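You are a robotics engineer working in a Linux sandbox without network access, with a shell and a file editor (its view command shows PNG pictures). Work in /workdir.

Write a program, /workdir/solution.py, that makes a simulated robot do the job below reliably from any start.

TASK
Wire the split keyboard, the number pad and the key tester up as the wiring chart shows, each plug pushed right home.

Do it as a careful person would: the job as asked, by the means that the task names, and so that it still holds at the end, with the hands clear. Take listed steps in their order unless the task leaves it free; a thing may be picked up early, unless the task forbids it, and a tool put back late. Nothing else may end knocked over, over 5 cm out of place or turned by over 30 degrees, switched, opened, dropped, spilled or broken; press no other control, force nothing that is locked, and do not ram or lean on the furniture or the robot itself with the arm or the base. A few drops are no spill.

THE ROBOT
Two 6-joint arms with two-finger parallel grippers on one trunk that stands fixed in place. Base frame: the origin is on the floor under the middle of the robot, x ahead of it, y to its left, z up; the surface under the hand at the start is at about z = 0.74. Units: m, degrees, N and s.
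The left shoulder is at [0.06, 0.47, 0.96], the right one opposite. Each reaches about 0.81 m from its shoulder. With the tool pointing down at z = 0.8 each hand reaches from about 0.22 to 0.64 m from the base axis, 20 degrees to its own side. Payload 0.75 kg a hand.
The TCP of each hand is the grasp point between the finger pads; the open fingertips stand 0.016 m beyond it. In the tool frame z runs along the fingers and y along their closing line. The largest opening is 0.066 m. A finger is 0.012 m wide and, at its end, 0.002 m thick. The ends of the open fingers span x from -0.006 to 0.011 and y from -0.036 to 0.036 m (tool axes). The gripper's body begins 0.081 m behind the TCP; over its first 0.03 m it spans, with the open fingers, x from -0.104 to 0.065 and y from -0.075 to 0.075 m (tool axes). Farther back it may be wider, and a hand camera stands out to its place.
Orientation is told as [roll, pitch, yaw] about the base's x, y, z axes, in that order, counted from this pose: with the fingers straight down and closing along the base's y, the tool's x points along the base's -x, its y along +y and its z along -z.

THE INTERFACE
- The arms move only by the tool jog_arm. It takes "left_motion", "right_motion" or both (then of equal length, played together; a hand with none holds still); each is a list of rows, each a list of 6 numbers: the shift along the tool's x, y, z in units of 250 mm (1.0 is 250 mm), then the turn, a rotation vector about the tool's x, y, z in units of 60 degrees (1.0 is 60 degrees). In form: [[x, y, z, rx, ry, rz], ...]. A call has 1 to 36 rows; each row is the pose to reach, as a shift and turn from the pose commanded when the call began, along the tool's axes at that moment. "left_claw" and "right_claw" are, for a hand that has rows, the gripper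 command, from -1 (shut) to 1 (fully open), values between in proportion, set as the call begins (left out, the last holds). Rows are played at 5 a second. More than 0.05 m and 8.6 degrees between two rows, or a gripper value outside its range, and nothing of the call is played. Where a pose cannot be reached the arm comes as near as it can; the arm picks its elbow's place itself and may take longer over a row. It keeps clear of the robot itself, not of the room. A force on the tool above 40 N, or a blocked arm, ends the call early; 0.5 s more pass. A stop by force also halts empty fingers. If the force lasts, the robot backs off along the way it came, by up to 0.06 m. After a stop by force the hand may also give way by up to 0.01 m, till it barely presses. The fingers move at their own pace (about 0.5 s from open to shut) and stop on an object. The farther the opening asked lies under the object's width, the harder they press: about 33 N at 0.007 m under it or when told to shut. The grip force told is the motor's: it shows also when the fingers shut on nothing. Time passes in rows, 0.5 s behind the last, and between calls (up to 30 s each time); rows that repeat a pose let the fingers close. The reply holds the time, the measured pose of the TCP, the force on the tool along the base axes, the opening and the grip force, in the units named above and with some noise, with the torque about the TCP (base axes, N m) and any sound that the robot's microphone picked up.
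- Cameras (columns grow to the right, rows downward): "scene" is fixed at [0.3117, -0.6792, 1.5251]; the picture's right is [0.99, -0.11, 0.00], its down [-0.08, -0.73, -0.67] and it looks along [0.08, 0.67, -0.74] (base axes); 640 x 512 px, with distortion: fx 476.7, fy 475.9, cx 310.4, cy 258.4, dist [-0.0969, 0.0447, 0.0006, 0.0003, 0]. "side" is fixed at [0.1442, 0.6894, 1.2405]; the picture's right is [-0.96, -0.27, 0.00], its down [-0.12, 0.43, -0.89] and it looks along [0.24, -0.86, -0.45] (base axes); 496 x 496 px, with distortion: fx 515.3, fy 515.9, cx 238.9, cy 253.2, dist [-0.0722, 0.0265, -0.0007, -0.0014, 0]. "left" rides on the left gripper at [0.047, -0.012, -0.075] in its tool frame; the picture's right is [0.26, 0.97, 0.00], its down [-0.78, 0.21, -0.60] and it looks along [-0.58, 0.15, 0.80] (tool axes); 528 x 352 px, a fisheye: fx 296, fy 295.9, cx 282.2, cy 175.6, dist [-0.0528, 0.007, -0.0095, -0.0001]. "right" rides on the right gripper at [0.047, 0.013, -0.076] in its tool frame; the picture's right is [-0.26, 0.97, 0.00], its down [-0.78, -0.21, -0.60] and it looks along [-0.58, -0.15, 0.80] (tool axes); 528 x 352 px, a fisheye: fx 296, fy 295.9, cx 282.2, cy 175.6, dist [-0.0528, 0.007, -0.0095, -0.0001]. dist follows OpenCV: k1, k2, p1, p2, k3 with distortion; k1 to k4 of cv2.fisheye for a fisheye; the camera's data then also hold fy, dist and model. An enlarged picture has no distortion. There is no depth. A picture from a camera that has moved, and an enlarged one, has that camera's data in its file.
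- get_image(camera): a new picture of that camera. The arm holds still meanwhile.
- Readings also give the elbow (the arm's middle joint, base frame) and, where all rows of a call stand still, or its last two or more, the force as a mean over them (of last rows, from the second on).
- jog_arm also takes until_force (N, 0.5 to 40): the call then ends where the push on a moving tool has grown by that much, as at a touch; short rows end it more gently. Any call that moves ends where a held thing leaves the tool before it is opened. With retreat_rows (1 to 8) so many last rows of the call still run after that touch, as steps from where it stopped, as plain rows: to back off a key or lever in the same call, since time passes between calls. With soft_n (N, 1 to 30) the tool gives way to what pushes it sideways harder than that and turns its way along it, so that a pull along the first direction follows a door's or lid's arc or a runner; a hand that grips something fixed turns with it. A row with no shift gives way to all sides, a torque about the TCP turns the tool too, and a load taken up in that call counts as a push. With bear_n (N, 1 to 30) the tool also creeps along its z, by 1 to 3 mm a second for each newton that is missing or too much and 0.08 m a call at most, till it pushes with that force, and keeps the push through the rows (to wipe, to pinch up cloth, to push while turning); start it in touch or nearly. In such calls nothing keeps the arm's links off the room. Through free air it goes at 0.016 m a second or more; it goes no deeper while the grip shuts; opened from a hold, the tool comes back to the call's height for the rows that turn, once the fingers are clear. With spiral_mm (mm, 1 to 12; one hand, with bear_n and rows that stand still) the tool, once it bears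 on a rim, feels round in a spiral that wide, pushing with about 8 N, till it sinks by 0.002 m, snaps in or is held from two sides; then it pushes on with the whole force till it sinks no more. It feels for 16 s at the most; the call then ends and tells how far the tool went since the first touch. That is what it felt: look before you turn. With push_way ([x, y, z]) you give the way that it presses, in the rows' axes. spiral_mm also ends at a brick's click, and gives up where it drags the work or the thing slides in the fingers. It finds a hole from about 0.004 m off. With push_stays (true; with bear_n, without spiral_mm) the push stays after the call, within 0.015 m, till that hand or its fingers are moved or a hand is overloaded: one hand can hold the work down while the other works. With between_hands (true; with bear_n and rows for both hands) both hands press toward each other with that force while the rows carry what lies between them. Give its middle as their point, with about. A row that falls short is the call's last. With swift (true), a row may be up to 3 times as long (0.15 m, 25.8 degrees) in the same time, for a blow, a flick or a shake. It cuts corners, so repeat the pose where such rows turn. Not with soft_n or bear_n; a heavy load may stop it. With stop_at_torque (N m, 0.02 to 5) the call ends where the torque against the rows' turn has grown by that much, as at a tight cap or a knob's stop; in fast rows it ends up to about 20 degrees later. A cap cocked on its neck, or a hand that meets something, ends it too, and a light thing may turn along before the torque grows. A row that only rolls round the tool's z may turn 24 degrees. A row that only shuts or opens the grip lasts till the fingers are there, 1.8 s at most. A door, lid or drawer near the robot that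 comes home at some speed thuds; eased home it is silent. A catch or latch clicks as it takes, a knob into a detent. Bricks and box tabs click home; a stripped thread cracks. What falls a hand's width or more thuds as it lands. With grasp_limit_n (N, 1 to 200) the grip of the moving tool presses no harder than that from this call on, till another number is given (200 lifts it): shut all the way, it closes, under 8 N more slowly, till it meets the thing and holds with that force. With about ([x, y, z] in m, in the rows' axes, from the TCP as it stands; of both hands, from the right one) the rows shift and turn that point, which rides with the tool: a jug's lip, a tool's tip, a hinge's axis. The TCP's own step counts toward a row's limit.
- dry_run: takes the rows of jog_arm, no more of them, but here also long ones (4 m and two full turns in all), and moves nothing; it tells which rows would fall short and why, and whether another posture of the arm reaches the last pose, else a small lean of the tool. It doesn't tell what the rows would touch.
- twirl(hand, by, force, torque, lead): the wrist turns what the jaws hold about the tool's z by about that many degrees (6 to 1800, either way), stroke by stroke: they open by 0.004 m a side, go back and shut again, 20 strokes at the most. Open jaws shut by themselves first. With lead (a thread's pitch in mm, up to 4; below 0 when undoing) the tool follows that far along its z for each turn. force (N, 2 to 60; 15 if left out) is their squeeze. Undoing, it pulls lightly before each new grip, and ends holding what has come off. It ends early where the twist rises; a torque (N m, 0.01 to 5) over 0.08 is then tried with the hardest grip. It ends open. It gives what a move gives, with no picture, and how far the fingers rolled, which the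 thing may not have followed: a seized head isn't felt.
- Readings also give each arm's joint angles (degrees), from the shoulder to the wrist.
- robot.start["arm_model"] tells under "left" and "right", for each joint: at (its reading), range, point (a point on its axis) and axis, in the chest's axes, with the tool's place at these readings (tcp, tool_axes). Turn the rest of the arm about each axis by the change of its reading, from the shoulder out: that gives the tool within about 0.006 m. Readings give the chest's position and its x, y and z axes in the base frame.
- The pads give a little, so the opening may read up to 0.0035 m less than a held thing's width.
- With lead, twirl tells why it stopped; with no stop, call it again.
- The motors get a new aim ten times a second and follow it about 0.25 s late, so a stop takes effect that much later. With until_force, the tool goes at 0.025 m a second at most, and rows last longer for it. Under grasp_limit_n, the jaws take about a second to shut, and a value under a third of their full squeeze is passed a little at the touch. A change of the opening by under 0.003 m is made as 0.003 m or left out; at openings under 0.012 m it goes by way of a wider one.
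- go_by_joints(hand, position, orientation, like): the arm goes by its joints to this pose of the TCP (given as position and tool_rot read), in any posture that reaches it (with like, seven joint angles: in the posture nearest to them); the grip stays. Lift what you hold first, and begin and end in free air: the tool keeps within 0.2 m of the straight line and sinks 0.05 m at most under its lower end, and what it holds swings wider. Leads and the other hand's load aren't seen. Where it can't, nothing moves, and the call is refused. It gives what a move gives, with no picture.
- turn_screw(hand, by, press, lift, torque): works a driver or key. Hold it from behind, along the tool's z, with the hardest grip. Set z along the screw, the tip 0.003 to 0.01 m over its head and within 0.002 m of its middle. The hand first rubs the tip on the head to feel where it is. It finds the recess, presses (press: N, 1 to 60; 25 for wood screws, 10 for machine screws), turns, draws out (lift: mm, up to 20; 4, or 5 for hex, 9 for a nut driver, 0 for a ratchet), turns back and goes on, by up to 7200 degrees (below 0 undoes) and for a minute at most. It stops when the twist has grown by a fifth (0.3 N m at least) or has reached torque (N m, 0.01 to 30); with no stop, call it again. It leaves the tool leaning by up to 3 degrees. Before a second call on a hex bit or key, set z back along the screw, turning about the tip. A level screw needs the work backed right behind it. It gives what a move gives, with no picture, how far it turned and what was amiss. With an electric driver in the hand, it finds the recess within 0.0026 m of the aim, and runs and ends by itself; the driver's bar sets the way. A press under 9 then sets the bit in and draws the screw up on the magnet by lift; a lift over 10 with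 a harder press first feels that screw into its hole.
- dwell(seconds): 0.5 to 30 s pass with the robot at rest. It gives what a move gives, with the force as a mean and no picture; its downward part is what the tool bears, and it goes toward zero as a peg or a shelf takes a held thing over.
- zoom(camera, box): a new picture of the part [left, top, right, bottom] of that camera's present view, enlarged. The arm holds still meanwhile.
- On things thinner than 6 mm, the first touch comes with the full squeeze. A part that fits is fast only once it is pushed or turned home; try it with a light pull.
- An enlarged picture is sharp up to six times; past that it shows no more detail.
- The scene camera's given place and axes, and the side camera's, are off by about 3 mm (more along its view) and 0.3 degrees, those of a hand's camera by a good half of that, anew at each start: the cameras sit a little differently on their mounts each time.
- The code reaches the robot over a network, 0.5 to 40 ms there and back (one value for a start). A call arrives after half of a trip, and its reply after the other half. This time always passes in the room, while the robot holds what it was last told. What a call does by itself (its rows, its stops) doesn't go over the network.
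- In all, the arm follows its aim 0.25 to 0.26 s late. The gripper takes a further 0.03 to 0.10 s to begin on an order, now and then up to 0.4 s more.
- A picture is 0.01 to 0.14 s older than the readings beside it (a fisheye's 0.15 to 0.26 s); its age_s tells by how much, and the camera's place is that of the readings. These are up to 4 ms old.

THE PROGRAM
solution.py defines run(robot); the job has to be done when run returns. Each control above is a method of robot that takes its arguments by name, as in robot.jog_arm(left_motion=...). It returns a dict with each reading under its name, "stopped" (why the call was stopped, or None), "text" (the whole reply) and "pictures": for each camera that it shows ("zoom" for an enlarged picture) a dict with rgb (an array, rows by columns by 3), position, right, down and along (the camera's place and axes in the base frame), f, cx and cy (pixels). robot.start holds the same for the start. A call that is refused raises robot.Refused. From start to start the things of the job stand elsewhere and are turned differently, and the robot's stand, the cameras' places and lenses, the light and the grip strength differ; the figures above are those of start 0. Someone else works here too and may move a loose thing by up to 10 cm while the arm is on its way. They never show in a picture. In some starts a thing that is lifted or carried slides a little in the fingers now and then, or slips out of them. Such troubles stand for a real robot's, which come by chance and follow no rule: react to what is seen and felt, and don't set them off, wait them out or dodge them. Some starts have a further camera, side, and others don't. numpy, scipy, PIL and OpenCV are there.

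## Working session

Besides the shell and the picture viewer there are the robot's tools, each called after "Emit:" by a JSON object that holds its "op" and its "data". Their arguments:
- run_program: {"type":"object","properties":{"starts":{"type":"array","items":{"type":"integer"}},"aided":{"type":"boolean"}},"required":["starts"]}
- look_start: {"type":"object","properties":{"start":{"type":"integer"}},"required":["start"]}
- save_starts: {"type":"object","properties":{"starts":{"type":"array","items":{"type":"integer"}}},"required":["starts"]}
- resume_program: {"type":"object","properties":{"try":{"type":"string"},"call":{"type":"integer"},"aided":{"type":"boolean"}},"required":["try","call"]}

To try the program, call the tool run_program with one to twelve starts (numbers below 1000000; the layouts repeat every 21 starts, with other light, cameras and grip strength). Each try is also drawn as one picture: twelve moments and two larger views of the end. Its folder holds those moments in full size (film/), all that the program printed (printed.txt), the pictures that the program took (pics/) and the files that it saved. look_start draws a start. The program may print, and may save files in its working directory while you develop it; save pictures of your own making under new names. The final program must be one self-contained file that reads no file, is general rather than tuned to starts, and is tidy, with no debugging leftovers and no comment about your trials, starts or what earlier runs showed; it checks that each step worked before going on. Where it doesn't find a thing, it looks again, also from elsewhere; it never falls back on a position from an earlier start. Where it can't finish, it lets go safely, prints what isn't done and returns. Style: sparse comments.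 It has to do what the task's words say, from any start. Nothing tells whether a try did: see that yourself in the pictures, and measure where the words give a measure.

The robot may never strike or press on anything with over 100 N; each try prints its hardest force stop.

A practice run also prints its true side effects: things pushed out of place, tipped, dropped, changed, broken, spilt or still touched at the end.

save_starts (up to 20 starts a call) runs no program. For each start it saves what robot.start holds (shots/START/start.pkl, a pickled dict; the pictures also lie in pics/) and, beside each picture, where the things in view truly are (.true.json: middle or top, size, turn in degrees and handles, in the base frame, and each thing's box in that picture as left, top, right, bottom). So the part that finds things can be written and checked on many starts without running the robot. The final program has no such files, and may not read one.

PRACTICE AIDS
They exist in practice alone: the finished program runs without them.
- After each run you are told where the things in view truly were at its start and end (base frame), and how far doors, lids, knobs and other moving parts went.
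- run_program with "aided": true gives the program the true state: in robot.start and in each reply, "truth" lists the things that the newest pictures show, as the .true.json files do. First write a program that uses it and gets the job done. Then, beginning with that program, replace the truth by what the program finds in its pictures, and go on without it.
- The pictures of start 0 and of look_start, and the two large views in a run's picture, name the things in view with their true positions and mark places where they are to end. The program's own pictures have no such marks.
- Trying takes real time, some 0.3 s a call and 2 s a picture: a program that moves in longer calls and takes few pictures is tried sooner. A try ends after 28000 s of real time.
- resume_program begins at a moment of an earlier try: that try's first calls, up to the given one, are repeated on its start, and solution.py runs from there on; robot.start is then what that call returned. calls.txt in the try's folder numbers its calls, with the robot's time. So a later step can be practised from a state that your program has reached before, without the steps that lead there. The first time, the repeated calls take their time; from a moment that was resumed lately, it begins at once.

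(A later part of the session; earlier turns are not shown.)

```bash
cd /workdir && sed -n 280,510p src/60_job.py
```

```text
        socket.pose = frame(socket.pose[:3, :3], S[:3, 3])
        return askew - on_axis[0]

    # Loose plugs

    def plugs_in(self, view, low, high, wanted, leeway, height=TABLE + 5 * MM):
        floor = Floor(view, low, high, height)
        plugs = find_plugs(view, floor, wanted, leeway)
        for socket in self.having(HOME):
            spot = view.pixels([-13 * MM, 0, 0], socket.pose)
            plugs = [plug for plug in plugs if plug.colour != socket.colour
                     or norm(view.pixels(plug.middle()) - spot) > 24 * view.scale(socket.pose)]
        return floor, plugs

    def sweep(self):
        """Looks over the table for the plugs that are still loose."""
        wanted = [socket.sort for socket in self.having(EMPTY)]
        known = np.array([plug.middle()[1] for plug in self.loose if plug.sort in wanted] or [0.4])
        front = max(socket.pose[0, 3] for socket in self.sockets)
        rows = sorted(np.arange(0.36, -0.37, -0.18), key=lambda y: np.abs(known - y).min() > 0.11)
        seen, self.clutter = [], np.zeros((0, 2))
        for y, x, height in [(y, 0.32, 0.26) for y in rows] + [(y, 0.35, 0.19) for y in np.arange(0.45, -0.46, -0.18)]:
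            arm = self.arms[int(y < 0)]
            self.travel(arm, frame(tool_axes(5), [x, y + 0.02 * (self.rounds % 3 - 1), TABLE + height]))
            view = self.look(arm, box_points(shift(front, y, TABLE), 250 - front / MM, 0, 115, 0))
            floor, plugs = self.plugs_in(view, (0.21, y - 0.14), (front + 0.008, y + 0.14), wanted,
                                         spread([6, 6, 4], [3, 3, 12]))
            self.clutter = np.vstack([self.clutter, floor.points[floor.coloured][::5]])
            seen += plugs
            self.loose = []
            for plug in sorted(seen, key=lambda plug: -plug.quality):
                same = [other for other in self.loose if other.colour == plug.colour]
                if (sum(other.kind == plug.kind for other in same) < wanted.count(plug.sort)
                        and all(norm(other.middle() - plug.middle()) > 0.018 for other in same)):
                    self.loose.append(plug)
            if sum(plug.quality > 2.05 for plug in self.loose) == len(wanted):
                break

    def refind(self, arm, plug, radius, leeway):
        """Measures a plug anew; gives the view and the plug's pose, or None."""
        middle = plug.middle()
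        view = self.look(arm, box_points(shift(*middle), -radius - 8, radius, radius, 0))
        reach = (radius + 30) * MM
        _, plugs = self.plugs_in(view, middle[:2] - reach, middle[:2] + reach, [plug.sort], leeway, middle[2])
        plugs = [other for other in plugs
                 if norm(other.middle() - middle) < radius * MM and abs(heading(inv(plug.pose) @ other.pose)) < 35]
        if not plugs:
            return None
        plug.pose = max(plugs, key=lambda other: other.quality - 10 * norm(other.middle() - middle)).pose
        return view, plug.pose

    def fumble(self, plug, what):
        """Counts a failed grasp. After one, the plug is taken higher up; after two, it is pulled away by its cord."""
        self.fumbles[plug.sort] += 1
        return Setback(f'the {plug.colour} plug {what}')

    def hover(self, arm, plug, grasp):
        """Brings the open fingers over a plug; gives the far and the near sighting of it."""
        for x, y, z in ((0.008, 0.04, -0.075), (0.015, 0, -0.1), (0.015, -0.03, -0.08)):
            above = level(plug.pose) @ grasp @ shift(x, arm.sign * y, z)
            self.travel(arm, above if arm.strain(above) < np.inf else level(plug.pose) @ grasp @ shift(z=z))
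            far = self.refind(arm, plug, 45, spread([6, 6, 8], [4, 4, 12]))
            if far:
                break
        else:
            raise self.fumble(plug, 'is not where it was')
        for _ in range(3):
            before = level(plug.pose)
            if not arm.step(shift(z=0.028) @ before @ grasp, [shift(z=0.045) @ before @ grasp], claw=0.044):
                raise self.fumble(plug, 'cannot be reached')
            leeway = spread(6, [5, 5, 12])
            near = self.refind(arm, plug, 24, leeway) or self.refind(arm, plug, 40, leeway)
            if not near:
                raise self.fumble(plug, 'does not show from near by')
            if (np.abs(gap(before, level(plug.pose))) < spread(8, 6)).all():
                break
        return far, near

    def close_on(self, arm, start, goal, opening):
        """Lowers the fingers at start, slides them over the table to goal and shuts them; gives the width held."""
        if not (arm.step(shift(z=0.024) @ start, claw=opening) and arm.anchored):
            raise Setback('the hand did not get over the plug')
        for up in (0.014, 0.006):
            arm.nudge(PAD, carry(start, PAD) + up * UP, learn=up > 0.01)
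        way = carry(goal, PAD) - carry(start, PAD)
        for part in np.linspace(0, 1, 2 + int(norm(way) / 0.012)) if norm(way) > MM else ():
            arm.nudge(PAD, carry(start, PAD) + part * way + 1.5 * MM * UP, learn=False)
        arm.nudge(PAD, carry(goal, PAD), learn=False)
        miss = carry(arm.pose(), PAD) - carry(goal, PAD)
        log('  down', miss * 1e3, np.array(arm.value('contact_force')))
        if miss[2] > 1.2 * MM:
            arm.step(arm.pose(), force=NO_FORCE, rest=1)
        arm.grip(0)
        log('  grip', '%.1f' % (arm.value('width') * 1e3), arm.value('grip_force'))
        return arm.value('width') + PAD_GIVE

    def grasp(self, arm, plug, pitch, flipped=False):
        """Closes the fingers on a plug. Tells whether they hold it by its sides, and whether a cable lies across it."""
        width = BODIES[plug.kind][1] * MM
        opening = width + 0.009
        strands = find_strands(plug, self.hover(arm, plug, grasp_of(plug.kind, pitch, flipped)))
        roll = angles(plug.pose)[0]
        clearance = -1.0 if abs(roll) > 15 else 4.3 if self.fumbles[plug.sort] % 2 else 1.2
        grasp = grasp_of(plug.kind, pitch, flipped, clearance * MM)
        offset, caught = landing(grasp, opening, strands)
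        log('  strands', len(strands), offset * 1e3, caught, angles(plug.pose))
        if caught > 200 and self.fumbles[plug.sort] < 2:
            self.fumbles[plug.sort] = 1
            raise self.fumble(plug, 'lies under a cable')
        goal = stance(plug) @ grasp
        floor = carry(plug.pose, body_points(plug.kind))[:, 2].min() + (clearance - 0.5) * MM
        goal = goal @ shift(z=min(0, carry(goal, hand_points(opening))[:, 2].min() - floor))
        start = shift(*level(plug.pose)[:3, 0] * offset) @ goal
        held = self.close_on(arm, goal if self.obstructed(start, opening) else start, goal, opening)
        square = -1.0 < (held - width) / MM < 0.6
        if not square and (abs(roll) < 15 or not 0.007 < held < width + 0.003):
            self.let_go(arm)
            raise self.fumble(plug, 'was not gripped cleanly')
        plug.in_hand = inv(arm.pose()) @ stance(plug)
        plug.in_hand[1, 3] = arm.finger_offset
        if not square:
            # Held on edge: it is to be let go rolled over, a little above the table.
            plug.in_hand = plug.in_hand @ inv(frame(euler(-38 * np.sign(roll)), 0.012 * UP))
        return square, offset < -MM

    def lift(self, arm, plug, back):
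        """Draws what is held back along the table and raises it."""
        start = shift(*back + 0.004 * UP) @ arm.pose()
        arm.step(shift(-0.008, 0, max(0.016, CARRY_HEIGHT - 0.004 - plug.pose[2, 3])) @ start,
                 [start] if norm(back) else [], force=NO_FORCE, pace=0.015)
        if not arm.anchored:
            arm.anchor(shift(z=0.02) @ arm.reading())

    def pick(self, arm, plug, socket, pitch, flipped=False):
        square, from_under = self.grasp(arm, plug, pitch, flipped)
        self.held, self.fumbles[plug.sort] = (arm, plug, socket), 0
        self.lift(arm, plug, level(plug.pose)[:3, 0] * -0.025 * from_under)
        return square

    def pinches(self, arm, view, plug):
        """Tool poses that take a plug's cord, as (cost, pose, the cord's way to the plug)."""
        floor = Floor(view, plug.middle()[:2] - 0.13, plug.middle()[:2] + 0.13, TABLE + 3 * MM)
        marks = np.insert(floor.points[floor.coloured], 2, floor.height, 1)
        for T in floor.cord_of(plug)[1:]:
            x, y, _ = carry(inv(T), marks).T / MM
            crowd = ((np.abs(x) < 11) & (np.abs(y) > 4) & (np.abs(y) < 15)).sum()
            for pitch, flipped in product((0, -8, -16, -24), (0, 1)):
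                R = tool_axes(pitch, heading(T) + 180 * flipped)
                tool = frame(R, T[:3, 3] - R @ [2.5 * MM, 0, 16 * MM] - MM * UP)
                cost = crowd / 10 + norm(T[:3, 3] - plug.middle()) / 0.03 + self.hold_cost(arm, tool, 0.02)
                if cost < np.inf:
                    yield cost, tool, T[:3, 0]

    def drag(self, plug, socket):
        """Pulls a plug out of a tight place by its cord."""
        log('DRAG', plug.colour)
        x, y, _ = plug.middle()
        arm = self.arms[int(y + 0.03 * (-1)**socket.tries < 0)]
        above = frame(tool_axes(-6), [min(x - 0.06, 0.41), y, TABLE + 0.12])
        self.fumbles[plug.sort] += 1
        for radius in (85, 70):
            self.travel(arm, above)
            sighting = self.refind(arm, plug, radius, spread(8, [4, 4, 12]))
            pinches = list(self.pinches(arm, sighting[0], plug)) if sighting else []
            if not pinches:
                raise Setback(f'the {plug.colour} cord cannot be taken')
            cost, tool, way = min(pinches, key=lambda pinch: pinch[0])
            log('  pinch', '%.1f' % cost, tool[:3, 3] * 1e3, angles(tool @ frame(FINGERS_DOWN)))
            above = tool @ shift(z=-0.055)
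        if not 0.002 < self.close_on(arm, tool, tool, 0.02) < 0.006:
            self.let_go(arm)
            raise Setback(f'the {plug.colour} cord was not gripped cleanly')
        plug.in_hand = inv(arm.pose()) @ level(plug.pose)
        self.held, self.fumbles[plug.sort] = (arm, plug, socket), 0
        self.lift(arm, plug, -0.04 * unit(way + EYE[0] * (1.1 - way[0])))
        self.put_down()

    def sight(self, arm, plug, socket=None, search=7):
        """Measures the plug in the fingers, and the socket through the gap between them."""
        if arm.value('width') < 0.005:
            self.let_go(arm)
            raise Setback(f'the {plug.colour} plug slipped out')
        H = plug.in_hand
        points = box_points(arm.pose() @ H, -34, PINS[plug.kind][0], 8, 5)
        view = self.look(arm, np.vstack([points, box_points(socket.pose, 0, 0, 8, 9)]) if socket else points)
        yaw = 180 * (H[0, 0] > 0)
        flat = frame(FINGERS_DOWN @ euler(0, np.degrees(np.arctan2(H[2, 0], abs(H[0, 0]))), yaw), H[:3, 3])
        pivot = shift(*carry(inv(flat), PAD))
        starts = [view.tool @ flat @ pivot @ frame(euler(0, tilt), [x * MM, 0, z * MM]) @ inv(pivot) for x, z, tilt in SLIPS]
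        P, share = best_fit(view, starts, plug.sort, spread(3, [1, 8, 1]), 2.5)
        log('  hand', (inv(view.tool) @ P)[:3, 3] * 1e3, angles(FINGERS_DOWN @ (inv(view.tool) @ P)[:3, :3]), '%.2f' % share)
        if share < 0.4:
            raise Setback(f'the {plug.colour} plug does not sit in the fingers')
        plug.in_hand = H = inv(view.tool) @ P
        arm.finger_offset = float(np.clip(H[1, 3], -0.003, 0.003))
        if not socket:
            return False
        hide_fingers(view, arm.value('width'), arm.finger_offset, 0.4 * MM)
        for cloud in (body_points(plug.kind), pin_points(plug.kind)):
            view.hide(view.pixels(cloud, P), 0.5 * view.scale(P))
        for score, S in search_face(view, socket.pose, [socket.kind], search, search, (0,), 0.2)[:2]:
            S, share = fit_socket(view, S, socket.kind, spread(2.5, [0.5, 0.3, 1.5]), 1.0)
            log('  sock', (inv(socket.pose) @ S)[:3, 3] * 1e3, '%.2f %.2f' % (score, share), np.array(likeness(view, S, socket.kind)) * 100, 'TIP', carry(inv(S) @ P, [socket.pin, 0, 0]) * 1e3, angles(inv(S) @ P))
            if share > 0.7 and score > 0.6:
                socket.pose = S
                return True
        return False

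    def put_down(self):
        """Lays the held plug on the table, where it can be taken up again, and lets go."""
        arm, plug, socket = self.held
        plug.pose = arm.pose() @ plug.in_hand
        spot = self.free_spot(arm, plug, socket)
        if spot is None:
            spot = shift(0, 0, TABLE + 0.006 - plug.pose[2, 3]) @ shift(-0.03) @ plug.pose
        log('  lay', spot[:3, 3] * 1e3, heading(spot))
        tool = spot @ inv(plug.in_hand)
        arm.step(shift(z=0.003) @ tool, [shift(-0.012, 0, 0.01) @ arm.pose(), shift(z=CARRY_HEIGHT - spot[2, 3]) @ tool],
                 force=NO_FORCE, pace=0.02)
        plug.pose = spot
        self.let_go(arm)

    def let_go(self, arm):
        arm.grip(min(arm.value('width') + 0.011, WIDE_OPEN))
        self.held = None
        arm.step(shift(-0.003, 0, 0.035) @ arm.pose(), force=NO_FORCE, rest=0, pace=0.015)

    # Plugging in

    def tip(self, arm, plug, socket):
        """The pin's tip in the socket's frame."""
```

```bash
cd /workdir && cat src/10_geometry.py src/20_sockets.py
```

```text
import re
from collections import Counter
from itertools import permutations, product

import cv2
import numpy as np
from scipy.ndimage import gaussian_filter1d
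from scipy.spatial.transform import Rotation

MM = 1e-3
TABLE = 0.74
EYE = np.eye(3)
UP = EYE[2]
FINGERS_DOWN = np.diag([-1.0, 1.0, -1.0])
inv = np.linalg.inv
norm = np.linalg.norm


def frame(R=EYE, p=(0, 0, 0)):
    T = np.eye(4)
    T[:3, :3], T[:3, 3] = R, p
    return T


def shift(x=0.0, y=0.0, z=0.0):
    return frame(p=(x, y, z))


def turned(vector):
    return cv2.Rodrigues(np.array(vector, float))[0]


def turn_of(R):
    return Rotation.from_matrix(R).as_rotvec()


def euler(roll=0.0, pitch=0.0, yaw=0.0):
    return Rotation.from_euler('xyz', [roll, pitch, yaw], degrees=True).as_matrix()


def angles(T):
    return Rotation.from_matrix(T[:3, :3]).as_euler('xyz', degrees=True)


def heading(T):
    return float(np.degrees(np.arctan2(T[1, 0], T[0, 0])))


def level(T):
    return frame(euler(yaw=heading(T)), T[:3, 3])


def carry(T, points):
    return np.asarray(points, float) @ T[:3, :3].T + T[:3, 3]


def gap(A, B):
    """Shift and turn from A to B, in A's axes."""
    D = inv(A) @ B
    return np.r_[D[:3, 3], turn_of(D[:3, :3])]


def stepped(T, step):
    return T @ frame(turned(step[3:]), step[:3])


def spread(mm, degrees):
    return np.r_[np.ones(3) * mm * MM, np.ones(3) * np.radians(degrees)]


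def unit(v):
    return v / (norm(v, axis=-1, keepdims=True) + 1e-12)


def sample(image, uv, outside=0.0):
    uv = uv.astype(np.float32)
    return cv2.remap(image, uv[..., 0], uv[..., 1], cv2.INTER_LINEAR, borderValue=(outside,) * 3)


class View:
    """A picture with its camera. pose is the camera's frame: x right, y down, z along."""

    def __init__(self, picture):
        self.rgb = np.asarray(picture['rgb'], np.float32)
        self.size = np.array(self.rgb.shape[1::-1])
        axes = np.array([picture['right'], picture['down'], picture['along']], float).T
        self.pose = frame(Rotation.from_matrix(axes).as_matrix(), picture['position'])
        self.f = np.array([picture['f'], picture.get('fy', picture['f'])], float)
        self.centre = np.array([picture['cx'], picture['cy']], float)
        self.model, self.dist = picture.get('model'), picture.get('dist')
        self.hidden = np.zeros(self.rgb.shape[:2], np.uint8)

    def lens(self, points):
        x, y, z = np.moveaxis(np.asarray(points, float), -1, 0)
        k = self.dist
        if self.model == 'fisheye':
            r = np.hypot(x, y) + 1e-12
            a = np.minimum(np.arctan2(r, z), 1.15)
            gain = a * (1 + k[0] * a**2 + k[1] * a**4 + k[2] * a**6 + k[3] * a**8) / r
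            x, y = x * gain, y * gain
        else:
            z = np.maximum(z, MM)
            x, y = x / z, y / z
            if self.model and k is not None:
                r = np.minimum(x * x + y * y, 1.0)
                gain = 1 + k[0] * r + k[1] * r**2 + k[4] * r**3
                x, y = (x * gain + 2 * k[2] * x * y + k[3] * (r + 2 * x * x),
                        y * gain + 2 * k[3] * x * y + k[2] * (r + 2 * y * y))
        return np.stack([x, y], -1) * self.f + self.centre

    def pixels(self, points, T=np.eye(4)):
        return self.lens(carry(inv(self.pose) @ T, points))

    def scale(self, T):
        """Pixels a millimetre at T."""
        return self.f[0] * MM / max(carry(inv(self.pose), T[:3, 3])[2], 0.02)

    def hide(self, outline, margin=0, mask=None):
        mask = self.hidden if mask is None else mask
        hull = cv2.convexHull(np.clip(outline, -5000, 5000).round().astype(np.int32))
        cv2.fillConvexPoly(mask, hull, 1)
        if margin >= 1:
            cv2.polylines(mask, [hull], True, 1, int(2 * margin))

    def shows(self, uv, mask=None):
        mask = self.hidden if mask is None else mask
        inside = ((uv >= 3) & (uv <= self.size - 4)).all(-1)
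        ij = np.clip(uv.round(), 0, self.size - 1).astype(int)
        return inside & (mask[ij[..., 1], ij[..., 0]] == 0)


def find_edges(image, uv, normals, reach):
    """Where the image falls most steeply along each normal: offset (px) and height of the fall."""
    step = 0.5
    offsets = np.arange(-reach - 4, reach + 4.01, step)
    profile = sample(image, uv[:, None] + normals[:, None] * offsets[:, None], np.nan)
    slope = -np.nan_to_num(gaussian_filter1d(profile, 1.1 / step, axis=1, order=1, truncate=3)) / step
    favour = np.where(np.abs(offsets) <= reach, 1 - 0.4 * (offsets / reach)**2, 0)
    k = np.clip((slope * favour).argmax(1), 1, len(offsets) - 2)
    rows = np.arange(len(k))
    for _ in range(2):
        k = np.clip(k + np.stack([slope[rows, k + d] for d in (-1, 0, 1)]).argmax(0) - 1, 1, len(offsets) - 2)
    a, b, c = (slope[rows, k + d] for d in (-1, 0, 1))
    peak = (b >= a) & (b >= c) & (b > 0)
    return offsets[k] + step * np.clip(0.5 * (a - c) / (a - 2 * b + c - 1e-9), -1, 1), 3.5 * b * peak


def fit_pose(view, T, match, reaches, prior, leeway):
    """Moves T till its outline lies on the edges that match(T, reach) finds; gives T and the share that fits."""
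    share = 0.0
    for reach in reaches:
        points, found, normals, good = match(T, reach)
        if good.sum() < 10:
            return T, 0.0
        points, found, normals = points[good], found[good], normals[good]
        tolerance = max(0.6, reach / 4)
        for k in range(5):
            here = view.pixels(points, T)
            miss = ((found - here) * normals).sum(1)
            J = np.stack([((view.pixels(points, stepped(T, 1e-6 * e)) - here) * normals).sum(1) / 1e-6
                          for e in np.eye(6)], 1)
            width = tolerance * (3, 2, 1, 1, 1)[k]
            weight = 1 / (1 + (miss / width)**2)**2 / (1.5 * tolerance)**2
            H = J.T @ (J * weight[:, None]) + np.diag(leeway**-2.0)
            T = stepped(T, np.linalg.solve(H, J.T @ (weight * miss) + gap(T, prior) / leeway**2))
        miss = ((found - view.pixels(points, T)) * normals).sum(1)
        share = (np.abs(miss) < max(1.0, 0.12 * view.scale(T))).sum() / len(good)
    return T, share


# Sockets. Frame: middle of the plate, x into the device, z up. Sizes in mm.
PLATE = (20.1, 10.85)
HOLES = {'barrel': (6.65, 6.65), 'usb_a': (13.25, 5.75), 'usb_c': (9.65, 3.7), 'jack': (4.65, 4.65)}
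SOCKET_HEIGHTS = {'barrel': 28.5 * MM, 'usb_a': 28.5 * MM, 'usb_c': 14 * MM, 'jack': 14 * MM}
ROUND = ('barrel', 'jack')
HOLE_RISE = 0.3


def on_face(yz, rise=0.0):
    return np.concatenate([np.full(yz.shape[:-1] + (1,), -rise), yz], -1) * MM


def rectangle(size, counts):
    points, normals = [], []
    for side in (-1, 1):
        for axis in (0, 1):
            p, n = np.zeros((2, counts[1 - axis], 2))
            p[:, 1 - axis] = np.linspace(-1, 1, len(p)) * (size[1 - axis] / 2 - min(1.2, size[1] / 8))
            p[:, axis], n[:, axis] = side * size[axis] / 2, side
            points.append(p)
            normals.append(n)
    return np.vstack(points), np.vstack(normals)


def socket_outline(kind):
    """Outline points, and a step from each towards its darker side."""
    p, n = rectangle(PLATE, (30, 16))
    points, steps = [on_face(p)], [on_face(n)]
    if kind in ROUND:
        a = np.linspace(0, 2 * np.pi, 32, endpoint=False)
        n = np.c_[np.cos(a), np.sin(a)]
        p = n * HOLES[kind] / 2
    elif kind:
        p, n = rectangle(HOLES[kind], (14, 6))
    if kind:
        points.append(on_face(p, HOLE_RISE))
        steps.append(on_face(-n))
    return np.vstack(points), np.vstack(steps)


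def socket_pattern(kind, yz):
    y, z = np.abs(yz[..., 0]), np.abs(yz[..., 1])
    w, h = HOLES[kind]
    hole = np.hypot(y, z) < w / 2 if kind in ROUND else (y < w / 2) & (z < h / 2)
    return ((y < PLATE[0] / 2) & (z < PLATE[1] / 2) & ~hole).astype(np.float32)


def face_grid(half_width, low, high, step):
    return np.stack(np.meshgrid(np.arange(-half_width, half_width + 1e-6, step),
                                np.arange(low, high + 1e-6, step)), -1)


def shade(view):
    if not hasattr(view, 'shade'):
        view.shade = np.log(cv2.GaussianBlur(view.rgb @ np.float32([0.5, 0.4, 0.1]), (0, 0), 0.6) + 12)
        view.grey = view.rgb @ np.float32([0.5, 0.4, 0.1])
    return view.shade


def likeness(view, T, kind):
    """Correlation of what shows at T with a socket of this kind, and the share of it that shows."""
    yz = face_grid(12, -7.4, 6.8, 0.3)
    uv = view.pixels(on_face(yz), T)
    seen = view.shows(uv)
    pattern = socket_pattern(kind, yz)[seen]
    if seen.mean() < 0.1 or pattern.std() < 0.1:
        return 0.0, 0.0
    return float(np.nan_to_num(np.corrcoef(sample(shade(view), uv)[seen], pattern)[0, 1])), float(seen.mean())


def fit_socket(view, T, kind, leeway, reach=0.8):
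    shade(view)
    points, steps = socket_outline(kind)
    along = np.cross(steps, EYE[0])

    def match(T, reach):
        uv = view.pixels(points, T)
        tangent = view.pixels(points + 0.01 * along, T) - uv
        normals = unit(tangent[:, ::-1] * [1, -1])
        normals *= np.sign(((view.pixels(points + 0.01 * steps, T) - uv) * normals).sum(1))[:, None]
        seen = view.shows(uv)
        if not seen.any():
            return points, uv, normals, seen
        uv, normals = uv[seen], normals[seen]
        offset, fall = find_edges(view.grey, uv, normals, reach)
        found = uv + normals * offset[:, None]
        return points[seen], found, normals, (fall > max(2.5, 0.3 * np.median(fall))) & view.shows(found)

    reaches = np.maximum(np.array([1, 0.6, 0.3, 0.2]) * reach * view.scale(T), [3, 2.5, 2, 2])
    return fit_pose(view, T, match, reaches, T, leeway)


def search_face(view, T, kinds, half_width, half_height, slants, least):
    """Likely sockets in the plane of T, of which at least a given share shows: (correlation, frame), best first."""
    step = 0.5
    yz = face_grid(half_width + 14, -half_height - 9, half_height + 9, step)
    uv = view.pixels(on_face(yz), T)
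    seen = view.shows(uv).astype(np.float32)
    image = sample(cv2.GaussianBlur(shade(view), (0, 0), max(0.5, 0.2 * view.scale(T))), uv)
    image = (image - np.median(image)) * seen
    local = face_grid(14, -9, 9, step)
    best = 0.0
    for slant in slants:
        warped = np.stack([local[..., 0], local[..., 1] - slant * local[..., 0]], -1)
        window = ((np.abs(warped[..., 0]) < 12) & (np.abs(warped[..., 1]) < 7.1)).astype(np.float32)
        count = cv2.matchTemplate(seen, window, cv2.TM_CCORR) + 1e-3
        mean = cv2.matchTemplate(image, window, cv2.TM_CCORR) / count
        variance = cv2.matchTemplate(image**2, window, cv2.TM_CCORR) / count - mean**2
        for kind in kinds:
            pattern = socket_pattern(kind, warped)
            lit = cv2.matchTemplate(seen, pattern, cv2.TM_CCORR) / count
            both = cv2.matchTemplate(image, pattern, cv2.TM_CCORR) / count
            score = (both - mean * lit) / np.sqrt((np.abs(variance) + 0.002) * (np.abs(lit - lit**2) + 0.01))
            best = np.maximum(best, score * (count > least * window.sum()))
    peaks = np.argwhere((best > 0.45) & (best >= cv2.dilate(best, np.ones((9, 17), np.uint8))))
    middle = np.array(local.shape[:2]) // 2
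    found = [(float(best[tuple(at)]), T @ shift(*on_face(yz[tuple(at + middle)]))) for at in peaks]
    return sorted(found, key=lambda item: -item[0])


def find_sockets(view, T, depth, half_width, half_height):
    """All sockets that show whole in a box about T (mm), as (kind, frame)."""
    found, tried, sockets = [], [], []
    for x in np.linspace(-depth, depth, 1 + 2 * int(np.ceil(depth / 14))):
        found += search_face(view, T @ shift(x * MM), ('barrel', 'usb_a', 'usb_c'), half_width, half_height,
                             (-0.2, -0.1, 0, 0.1, 0.2), 0.9)
    for first, S in sorted(found, key=lambda item: -item[0]):
        spot = view.pixels(S[:3, 3])
        if len(tried) >= 8 or any(norm(spot - other) < 4 * view.scale(S) for other in tried):
            continue
        tried.append(spot)
        S, _ = fit_socket(view, S, None, spread(20, [4, 4, 15]), 1.6)
        kind = max(HOLES, key=lambda kind: likeness(view, S, kind)[0])
        S, share = fit_socket(view, S, kind, spread(20, 10), 0.6)
        score, seen = likeness(view, S, kind)
        upright = S[2, 2] > np.cos(np.radians(11)) and abs(S[2, 3] - TABLE - SOCKET_HEIGHTS[kind]) < 0.02
        log('    cand', kind, S[:3, 3] * 1e3, angles(S), '%.2f %.2f %.2f %.2f' % (first, share, score, seen)) if score > 0.7 else 0
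        if share > 0.75 and score > 0.8 and seen > 0.9 and upright:
            if all(norm(S[:3, 3] - other[:3, 3]) > 0.01 for _, other in sockets):
                sockets.append((kind, S))
    return sockets
```

```bash
cd /workdir && cat src/30_plugs.py; cat work/dev.py; cat work/build.sh
```

```text
# Plugs. Frame: middle of the body's front, x along the pin, z up. Sizes in mm.
BODIES = {'barrel': (26, 11, 11, 2.0), 'usb_a': (26, 16, 9, 1.5), 'usb_c': (26, 13, 8.3, 1.5), 'jack': (26, 10, 10, 2.0)}
PINS = {'barrel': (9, 5.5, 5.5), 'usb_a': (8, 12, 4.5), 'usb_c': (6, 8.4, 2.6), 'jack': (13, 3.5, 3.5)}
SLEEVE = (9.3, 7.2, 5.0)
CORD = 4.0
CABLES = {'red': ('barrel', 'barrel'), 'blue': ('usb_a', 'usb_c'),
          'yellow': ('usb_a', 'usb_c'), 'green': ('jack', 'jack')}
TINTS = {'red': (1, -0.6, -0.4), 'yellow': (0.5, 0.5, -1), 'blue': (-0.4, -0.6, 1), 'green': (-0.5, 1, -0.5)}
CORNERS = np.array([[x, y, z] for x in (-1, 1) for y in (-1, 1) for z in (-1, 1)], float)
BALL = unit(np.array([[x, y, z] for x in range(5) for y in range(5) for z in range(5) if x + y + z == 4], float))


def body_points(kind):
    length, width, height, radius = BODIES[kind]
    inner = np.array([length, width, height]) / 2 - radius
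    return ((CORNERS[:, None] * (inner + radius * BALL)).reshape(-1, 3) - [length / 2, 0, 0]) * MM


def ring(x, diameter):
    a = np.linspace(0, 2 * np.pi, 24, endpoint=False)
    return np.c_[np.full(24, x), np.cos(a) * diameter / 2, np.sin(a) * diameter / 2] * MM


def pin_points(kind):
    if kind in ROUND:
        return np.vstack([ring(0, PINS[kind][1]), ring(PINS[kind][0], PINS[kind][1])])
    return (CORNERS + [1, 0, 0]) * PINS[kind] / 2 * MM


def sleeve_points(kind):
    back = -BODIES[kind][0]
    return np.vstack([ring(back, SLEEVE[1]), ring(back - SLEEVE[0], SLEEVE[2])])


def silhouette(view, T, cloud, spacing=0.7):
    """Evenly spaced points on the outline of a convex cloud, their pixels and outward normals."""
    uv = view.pixels(cloud, T)
    hull = cv2.convexHull(uv.astype(np.float32), returnPoints=False)[:, 0]
    hull = np.r_[hull, hull[0]]
    sides = np.diff(uv[hull], axis=0)
    run = np.r_[0, np.cumsum(norm(sides, axis=1) + 1e-9)]
    at = np.arange(0, run[-1], max(1.0, spacing * view.scale(T)))
    k = np.searchsorted(run, at, 'right') - 1
    part = ((at - run[k]) / (run[k + 1] - run[k]))[:, None]
    points = cloud[hull[k]] * (1 - part) + cloud[hull[k + 1]] * part
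    here = view.pixels(points, T)
    normals = unit(sides[k][:, ::-1] * [1, -1])
    normals *= np.sign(((here - here.mean(0)) * normals).sum(1))[:, None]
    return points, here, normals


def tint(view, colour):
    """How much of this colour each pixel has: the amount, and that as a share of its brightness."""
    if not hasattr(view, 'tints'):
        view.tints, view.light = {}, view.rgb.max(2)
    if colour not in view.tints:
        rgb = view.rgb * getattr(view, 'balance', np.ones(3, np.float32))
        r, g, b = np.moveaxis(cv2.GaussianBlur(rgb, (0, 0), 0.8), -1, 0)
        lead = {'red': r - np.maximum(1.25 * g - 0.25 * b, b), 'yellow': 1.1 * np.minimum(r, g) - 0.1 * np.maximum(r, g) - b,
                'blue': b - np.maximum(r, g), 'green': g - np.maximum(r, b)}[colour]
        view.tints[colour] = rgb @ np.float32(TINTS[colour]), lead / (np.maximum(np.maximum(r, g), b) + 10)
    return view.tints[colour]


def has_colour(view, colour, uv):
    """Which pixels have the colour itself, and not just its glow on something near."""
    purity = tint(view, colour)[1]
    return sample(purity, uv) > max(0.2, 0.5 * np.percentile(purity[::2, ::2], 99.7))


def fit_plug(view, T, colour, kind, leeway, reach=2.0):
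    """Fits the body's outline and the black sleeve's to the picture."""
    amount, purity = tint(view, colour)
    body, sleeve = body_points(kind), sleeve_points(kind)
    cord = np.vstack([ring(x, CORD) for x in -BODIES[kind][0] - SLEEVE[0] - np.array([0, 5])])

    def edges(T, cloud, image, sign, reach, covers, spacing=0.7):
        points, uv, normals = silhouette(view, T, cloud, spacing)
        mask = view.hidden.copy()
        for cover in covers:
            view.hide(view.pixels(cover, T), 0.4 * view.scale(T) + reach / 2, mask)
        seen = view.shows(uv, mask)
        points, uv, normals = points[seen], uv[seen], sign * normals[seen]
        if not seen.any():
            return points, uv, normals, seen[seen]
        offset, fall = find_edges(image, uv, normals, reach)
        return points, uv + normals * offset[:, None], normals, fall > 0.25 * np.percentile(fall, 70)

    def match(T, reach):
        scale = view.scale(T)
        outer = edges(T, body, amount if reach < max(3.1, 0.35 * scale) else purity, 1, reach, [sleeve])
        if len(outer[0]):
            outer[3][:] &= sample(purity, (outer[1] - outer[2] * max(2, 0.7 * scale))[None])[0] > 0.1
        inner = edges(T, sleeve, view.light, -1, reach, [cord])
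        return [np.concatenate(part) for part in zip(outer, inner)]

    reaches = np.maximum(np.array([reach, reach, reach / 2, 0.6, 0.3, 0.3]) * view.scale(T), [4, 4, 3.5, 3.2, 2.5, 2.5])
    return fit_pose(view, T, match, reaches, T, leeway)


def best_fit(view, starts, sort, leeway, reach):
    """The first good fit from these starts, else the best."""
    fits = []
    for T in starts:
        fits.append(fit_plug(view, T, *sort, leeway, reach))
        if fits[-1][1] > 0.72:
            break
    return max(fits, key=lambda fit: fit[1])


def patch(x0, x1, y0, y1, step=2.0):
    xs, ys = (np.linspace(a, b, max(1, int(round((b - a) / step)) + 1)) for a, b in ((x0, x1), (y0, y1)))
    return np.stack(np.meshgrid(xs, ys), -1).reshape(-1, 2)


class Floor:
    """The table from above, a pixel a millimetre, as one view shows it."""

    def __init__(self, view, low, high, height):
        self.low, self.height = np.array(low, float), height
        x, y = np.meshgrid(np.arange(low[0], high[0], MM), np.arange(low[1], high[1], MM))
        uv = view.pixels(np.stack([x, y, np.full_like(x, height)], -1))
        self.seen = view.shows(uv)
        self.masks = {colour: has_colour(view, colour, uv) & self.seen for colour in CABLES}
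        self.points = np.stack([x, y], -1)
        light = sample(view.rgb.max(2), uv)
        around = cv2.blur(cv2.dilate(light * self.seen, np.ones((21, 21), np.uint8)), (15, 15))
        self.coloured = np.any(list(self.masks.values()), 0)
        self.black = (light < 0.4 * around) & self.seen & ~self.coloured

    def candidates(self, colour):
        """Places that look like a plug's body with its sleeve and cable behind it."""
        mask = self.masks[colour]
        own = np.where(mask, 1, np.where(self.coloured | ~self.seen, 0.45, 0)).astype(np.float32)
        black = np.where(self.black, 1, np.where((self.coloured & ~mask) | ~self.seen, 0.4, 0)).astype(np.float32)
        core = cv2.erode(mask.astype(np.uint8), cv2.getStructuringElement(cv2.MORPH_ELLIPSE, (7, 7)))
        spots = np.argwhere(cv2.dilate(core, np.ones((7, 7), np.uint8))[::2, ::2])[:, ::-1] * 2.0
        spots = spots[::1 + len(spots) // 1500]
        if not len(spots):
            return []
        flank = 11 if CABLES[colour][0] == 'usb_a' else 8.5
        parts = [(own, patch(-11, 11, -4, 4, 2.7), 1.0), (black, patch(-22, -16, -1, 1), 0.6),
                 (own, patch(-31, -26, 0, 0), 0.2), (own, patch(17.5, 20, -4, 4), -0.4),
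                 (own, np.vstack([patch(-10, 10, y, y, 4) for y in (-flank, flank)]), -0.4)]
        yaws = np.arange(-180, 180, 6)
        scores = np.array([sum(weight * sample(image, spots[:, None] + local @ euler(yaw=yaw)[:2, :2].T).mean(1)
                               for image, local, weight in parts) for yaw in yaws])
        best, found = scores.max(0), []
        while best.max() > 0.85 and len(found) < 5:
            k = best.argmax()
            middle = frame(euler(yaw=yaws[scores[:, k].argmax()]), np.r_[self.low + spots[k] * MM, self.height])
            found.append((float(best[k]), middle @ shift(13 * MM)))
            best[norm(spots - spots[k], axis=1) < 14] = 0
        return found

    def cord_of(self, plug):
        """Frames along a plug's cord, every 5 mm, with x towards the plug."""
        mask = cv2.GaussianBlur(self.masks[plug.colour].astype(np.float32), (0, 0), 1.2)
        T, frames = level(plug.pose) @ shift(-0.034), []
        T[2, 3] = self.height
        for _ in range(18):
            turns = [T @ frame(euler(yaw=yaw)) for yaw in range(-40, 41, 5)]
            ahead = np.array([carry(O, np.outer([-3, -6, -9, -12], EYE[0]) * MM)[:, :2] for O in turns])
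            fits = sample(mask, (ahead - self.low) / MM).mean(1) - np.abs(np.arange(-40, 41, 5)) / 250
            T = turns[fits.argmax()] @ shift(-0.005)
            if fits.max() > 0.5:
                frames.append(T)
        return frames


class Plug:
    def __init__(self, colour, kind, pose, quality):
        self.colour, self.kind, self.pose, self.quality = colour, kind, pose, quality
        self.sort, self.in_hand = (colour, kind), None

    def middle(self):
        return carry(self.pose, [-13 * MM, 0, 0])


def fit_rolled(view, T, sort):
    """Fits a plug that its cable holds tilted or on edge."""
    period = 90 if sort[1] in ROUND else 180
    fits = [fit_plug(view, T @ frame(euler(roll)), *sort, spread(6, [15, 8, 12]), 3)
            for roll in np.array([-0.25, 0.25, 0.5]) * period]
    P, share = max(fits, key=lambda fit: fit[1])
    return P @ frame(euler(-period * round(angles(P)[0] / period))), share


def find_plugs(view, floor, wanted, leeway):
    """The plugs of the wanted (colour, kind) that may lie on this piece of floor."""
    plugs = []
    for colour in sorted({colour for colour, _ in wanted}):
        for score, T in floor.candidates(colour):
            for kind in sorted({kind for other, kind in wanted if other == colour}):
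                nudges = [(0, 0), (-4, 0), (4, 0), (0, -9), (0, 9)][:5 if score > 1.3 else 1]
                starts = [T @ shift(-0.013) @ frame(euler(yaw=yaw), [x * MM, 0, 0]) @ shift(0.013) for x, yaw in nudges]
                P, share = best_fit(view, starts, (colour, kind), leeway, 3)
                if share < 0.8 and score > 1.1 and view.scale(T) > 2.5:
                    rolled, better = fit_rolled(view, T, (colour, kind))
                    if better > share + 0.1:
                        P, share = rolled, better
                log('  plug', colour, kind, P[:3, 3] * 1e3, angles(P), '%.2f %.2f' % (score, share)) if share + score > 1.5 else 0
                if share > 0.35 and norm(P[:2, 3] - T[:2, 3]) < 0.02:
                    plugs.append(Plug(colour, kind, P, share + score - 8 * abs(P[2, 3] - floor.height)))
    return plugs


def find_strands(plug, sightings):
    """Points about a plug, in its level frame, where all of the (view, pose) sightings allow another cable."""
    grid = np.stack(np.meshgrid(np.arange(-66, 22, 1.5), np.arange(-15, 15.1, 1.5), np.arange(-3, 27, 1.5)), -1) * MM
    grid = grid.reshape(len(grid), -1, 3)
    strands = np.zeros(grid.shape[:2], bool)
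    for colour in CABLES:
        allowed, shown = True, False
        for view, P in sightings:
            own = view.hidden.copy()
            view.hide(view.pixels(body_points(plug.kind), P), 1.5 * view.scale(P), own)
            uv = view.pixels(grid, level(P))
            hit = has_colour(view, colour, uv)
            allowed &= hit | ~view.shows(uv)
            shown |= hit & view.shows(uv, own if colour == plug.colour else None)
        cord = (grid[..., 0] < -0.031) & (grid[..., 2] < 0.01) & (np.abs(grid[..., 1]) < -0.5 * grid[..., 0] - 0.012)
        strands |= allowed & shown & ~(cord & (colour == plug.colour))
    return grid[strands]


import pickle, time
_log = open('log.txt', 'w')
np.set_printoptions(precision=1, suppress=True, linewidth=200)
def log(*a):
    print(' '.join(' '.join(str(x).split()) if not isinstance(x, str) else x for x in a).replace('[ ', '['), file=_log, flush=True)
_n = [0]
def keep(picture, view, rig, arm):
    d = {k: v for k, v in rig.reply.items() if k not in ('pictures', 'arm_model')}
    d.update(pose=view.pose, tool=view.tool, balance=view.balance, side=arm.side, offset=arm.finger_offset)
    p = dict(picture); p['rgb'] = cv2.imencode('.jpg', np.asarray(picture['rgb']), [1, 97, cv2.IMWRITE_JPEG_SAMPLING_FACTOR, cv2.IMWRITE_JPEG_SAMPLING_FACTOR_444])[1]
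    pickle.dump((p, d), open('%03d_%s.pkl' % (_n[0], arm.side), 'wb'))
    _n[0] += 1
    return '%d call %d t %.0f' % (_n[0] - 1, _calls[0], rig.reply['time'])
_call = Rig.call
_calls = [0]
_last = {}
def _logged(self, name, **kw):
    _calls[0] += 1
    r = _call(self, name, **kw)
    extra = [l for l in r['text'].split('\n') if not l.startswith(('left', 'right', 'chest', 'time', 'every row', 'truth')) and not (l.startswith('stops so far') and not r.get('stopped'))]
    if extra and name not in ('zoom', 'get_image'): log('   [%d %s t=%.1f]' % (_calls[0], name, self.reply['time']), *[e[:200] for e in extra])
    return r
Rig.call = _logged
_advance = Wiring.advance
def _dumping(self):
    robot, self.rig.robot, look, self.look = self.rig.robot, None, self.look, None
    plain = lambda o, skip=(): {k: v for k, v in vars(o).items() if k not in skip}
    if RESUME and not _last.get('resumed'):
        _last['resumed'] = 1
        d = pickle.load(open(RESUME, 'rb'))
        vars(self).update(d['w']); vars(self.rig).update(d['rig'])
        for o, v in zip(self.sockets + self.arms, d['s'] + d['a']): vars(o).update(v)
    else:
        pickle.dump(dict(w=plain(self, ('rig', 'arms', 'look', 'sockets', 'loose', 'held')), s=[plain(s) for s in self.sockets],
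                         a=[plain(a, ('rig', 'wide')) for a in self.arms], rig=dict(snaps=self.rig.snaps, pops=self.rig.pops)), open('state_%04d.st' % _calls[0], 'wb'))
    self.rig.robot, self.look = robot, look
    log('ROUND', self.rounds, 'call', _calls[0])
    HOOK(self)
    return _advance(self)
Wiring.advance = _dumping
_rig_init = Rig.__init__
def _resuming(self, robot):
    if RESUME:
        class R: pass
        first = pickle.load(open(RESUME.rsplit('/', 1)[0] + '/first.st', 'rb'))
        r = R(); r.start = first
        _rig_init(self, r)
        self.robot, self.reply = robot, {**first, **robot.start}
        _calls[0] = int(RESUME[-7:-3])
    else:
        first = dict(robot.start)
        _rig_init(self, robot)
    pickle.dump({k: v for k, v in first.items() if k != 'truth'}, open('first.st', 'wb'))
Rig.__init__ = _resuming
RESUME = None
def HOOK(w): pass
# usage: build.sh [file with extra dev lines, e.g. RESUME='/workdir/runs/X/state_0123.st' or def HOOK(w)]
cd /workdir; cat src/[1-9]*.py work/dev.py $1 > solution.py; python3 -m pyflakes solution.py 2>/dev/null; python3 -c "import ast;ast.parse(open('solution.py').read())"
```

```bash
cd /workdir && ls runs | tail -15; python3 work/sum.py 021 2>&1 | awk '/start22/,/start23/' | cut -c1-220 | head -70; cat work/show.py; cat work/lib.py
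```

```text
020_start14
020_start17
020_start18
020_start19
020_start2
021_start21
021_start22
021_start23
021_start24
021_start25
021_start26
021_start27
021_start28
021_start29
021_start30
== 021_start22
25 key tester USB 1 (449,166|-27) 2.54 left -16 0.0 g14.9 e3 P21 c0.0
41 main half USB (353,0|-29) 2.65 right -16 0.0 g11.8 e3 P18 c-0.1
56 number pad USB (430,250|-2) 2.74 left -12 0.1 g11.8 e6 P14 c-0.2
73 key tester USB 2 (428,338|51) 2.35 left -16 0.0 land+6/0 g14.9 !!the yellow plug sits badly in the fingers lay(422,191|0)
88 key tester USB 2 (417,216|15) 2.57 left -20 0.0 land+12/353 !!the yellow plug lies under a cable
94 key tester USB 2 (418,217|15) 2.51 left -12 0.0 DRAG(y) g3.4 <pop@96> lay(422,179|0) c-0.1 c-0.1
110 power pack OUT (348,315|36) 2.73 left -16 0.0 g9.9 e3 P21 c0.1
132 main half LINK (370,-174|10) 2.73 right -12 0.1 g8.8 e2 P21 c0.1
154 second half LINK (391,-278|-47) 2.72 right -16 0.0 g9.0 e2 P21 c0.1
176 key tester POWER (421,207|28) 1.76 left -16 0.0 land+12/312 !!the red plug lies under a cable
190 key tester POWER (418,204|29) 1.90 left -20 0.0 DRAG(r) !!the red cord cannot be taken
203 key tester POWER (418,204|30) 1.82 left -12 0.0 land+6/392 g9.9 e3 P24 c1.6 c1.6
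216 again key tester POWER 1.629409077730922 g9.9 e3 P30(miss [8.9, -0.9, -0.4]) c0.1
232 key tester USB 2 (468,241|150) 1.97 left 0 inf DRAG(y) !!the yellow cord cannot be taken
244 key tester USB 2 (469,243|145) 2.01 left 0 inf DRAG(y) !!the yellow cord cannot be taken
256 key tester USB 2 (468,242|149) 1.99 left 0 inf DRAG(y) !!the yellow cord cannot be taken
268 key tester USB 1 (483,310|112) 1.92 left 0 inf DRAG(b) !!the blue cord cannot be taken
280 key tester USB 2 (467,249|137) 2.02 left 0 inf DRAG(y) !!the yellow cord cannot be taken
292 key tester USB 1 (480,311|130) 1.95 left 0 inf DRAG(b) !!the blue cord cannot be taken
304 key tester USB 2 (467,247|141) 1.98 left 0 inf DRAG(y) !!the yellow cord cannot be taken
316 key tester USB 1 (483,310|115) 1.86 left 0 inf DRAG(b) !!the blue cord cannot be taken
328 key tester USB 2 (467,248|139) 1.98 left 0 inf DRAG(y) !!the yellow cord cannot be taken
340 key tester USB 1 (483,310|111) 1.90 left 0 inf DRAG(b) !!the blue cord cannot be taken
352 key tester USB 2 (469,243|147) 2.01 left 0 inf DRAG(y) !!the yellow cord cannot be taken
364 key tester USB 1 (484,310|131) 1.73 left 0 inf DRAG(b) !!the blue cord cannot be taken
376 key tester USB 2 (468,241|150) 2.00 left 0 inf DRAG(y) !!the yellow cord cannot be taken
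388 key tester USB 1 (482,308|133) 1.90 left 0 inf DRAG(b) !!the blue cord cannot be taken
400 key tester USB 2 (468,242|149) 1.98 left 0 inf DRAG(y) !!the yellow cord cannot be taken
412 key tester USB 1 (483,310|113) 1.94 left 0 inf DRAG(b) !!the blue cord cannot be taken
424 key tester USB 2 (468,242|148) 2.00 left 0 inf DRAG(y) !!the yellow cord cannot be taken
436 key tester USB 1 (481,307|135) 1.89 left 0 inf DRAG(b) !!the blue cord cannot be taken
448 key tester USB 2 (469,241|150) 2.01 left 0 inf DRAG(y) !!the yellow cord cannot be taken
460 key tester USB 1 (482,309|119) 1.87 left 0 inf DRAG(b) !!the blue cord cannot be taken
472 key tester USB 2 (468,248|138) 1.99 left 0 inf DRAG(y) !!the yellow cord cannot be taken
484 key tester USB 1 (483,311|110) 1.93 left 0 inf DRAG(b) !!the blue cord cannot be taken
496 key tester USB 2 (467,249|137) 2.00 left 0 inf DRAG(y) !!the yellow cord cannot be taken
508 key tester USB 1 (480,311|130) 1.92 left 0 inf DRAG(b) !!the blue cord cannot be taken
520 key tester USB 1 (490,319|72) 2.11 left 0 inf DRAG(b) !!the blue cord cannot be taken
533 key tester USB 2 (467,249|137) 2.01 left 0 inf DRAG(y) !!the yellow cord cannot be taken
... 48 629 key tester USB 1 (479,312|129) 1.91 left 0 inf DRAG(b) !!the blue cord cannot be taken
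== 021_start23
import sys,pickle,glob,cv2,numpy as np
def load(run,i):
    f=glob.glob(f'/workdir/runs/{run}*/**/{i:03d}_*.pkl',recursive=True)[0]
    p,r=pickle.load(open(f,'rb'))
    if p['rgb'].ndim<3: p['rgb']=cv2.imdecode(p['rgb'],1)
    return p,r
def mont(ims,cols,out='/workdir/work/v.jpg',gamma=1.0,scale=1.0):
    H=max(i.shape[0] for i in ims);W=max(i.shape[1] for i in ims)
    ims=[np.pad(i,((0,H-i.shape[0]),(0,W-i.shape[1]),(0,0))) for i in ims]
    while len(ims)%cols: ims.append(ims[0]*0)
    m=np.vstack([np.hstack(ims[k:k+cols]) for k in range(0,len(ims),cols)])
    m=((m/255.)**gamma*255).astype(np.uint8)
    if scale!=1: m=cv2.resize(m,None,fx=scale,fy=scale,interpolation=cv2.INTER_AREA if scale<1 else cv2.INTER_CUBIC)
    cv2.imwrite(out,m[:,:,::-1],[1,92])
if __name__=='__main__':
    run=sys.argv[1]; idx=eval(sys.argv[2]); cols=int(sys.argv[3]); g=float(sys.argv[4]) if len(sys.argv)>4 else 1
    sc=float(sys.argv[5]) if len(sys.argv)>5 else 1
    ims=[]
    for i in idx:
        im=load(run,i)[0]['rgb'].copy(); cv2.putText(im,str(i),(5,20),0,0.6,(255,255,0),2); ims.append(im)
    mont(ims,cols,gamma=g,scale=sc)
import glob,sys
sys.path.insert(0,'/workdir/work')
from show import load,mont
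for _f in sorted(glob.glob('/workdir/src/[1-9]*.py')): exec(compile(open(_f).read(),_f,'exec'))
np.set_printoptions(precision=4,suppress=True,linewidth=200)
def dots(im,uv,c=(0,255,0),r=1):
    for u in uv.reshape(-1,2):
        if np.abs(u).max()<5000: cv2.circle(im,(int(round(u[0]*16)),int(round(u[1]*16))),int(r*16*0.7),c,-1,cv2.LINE_AA,4)
def drawplug(im,v,T,kind):
    dots(im,silhouette(v,T,body_points(kind))[1]); dots(im,silhouette(v,T,pin_points(kind))[1],(255,0,255)); dots(im,silhouette(v,T,sleeve_points(kind))[1],(0,255,255))
def log(*a): pass
def view_of(run,i):
    pic,r=load(run,i); v=View(pic); v.pose=r['pose']; v.tool=r['tool']; v.balance=r['balance']; v.r=r; v.pic=pic
    hide_fingers(v,r[r['side']+'_width'],r['offset'],1.2*MM); return v
def outline(im,v):
    cs,_=cv2.findContours(v.hidden,cv2.RETR_LIST,cv2.CHAIN_APPROX_NONE); cv2.drawContours(im,cs,-1,(255,128,0),1)
```

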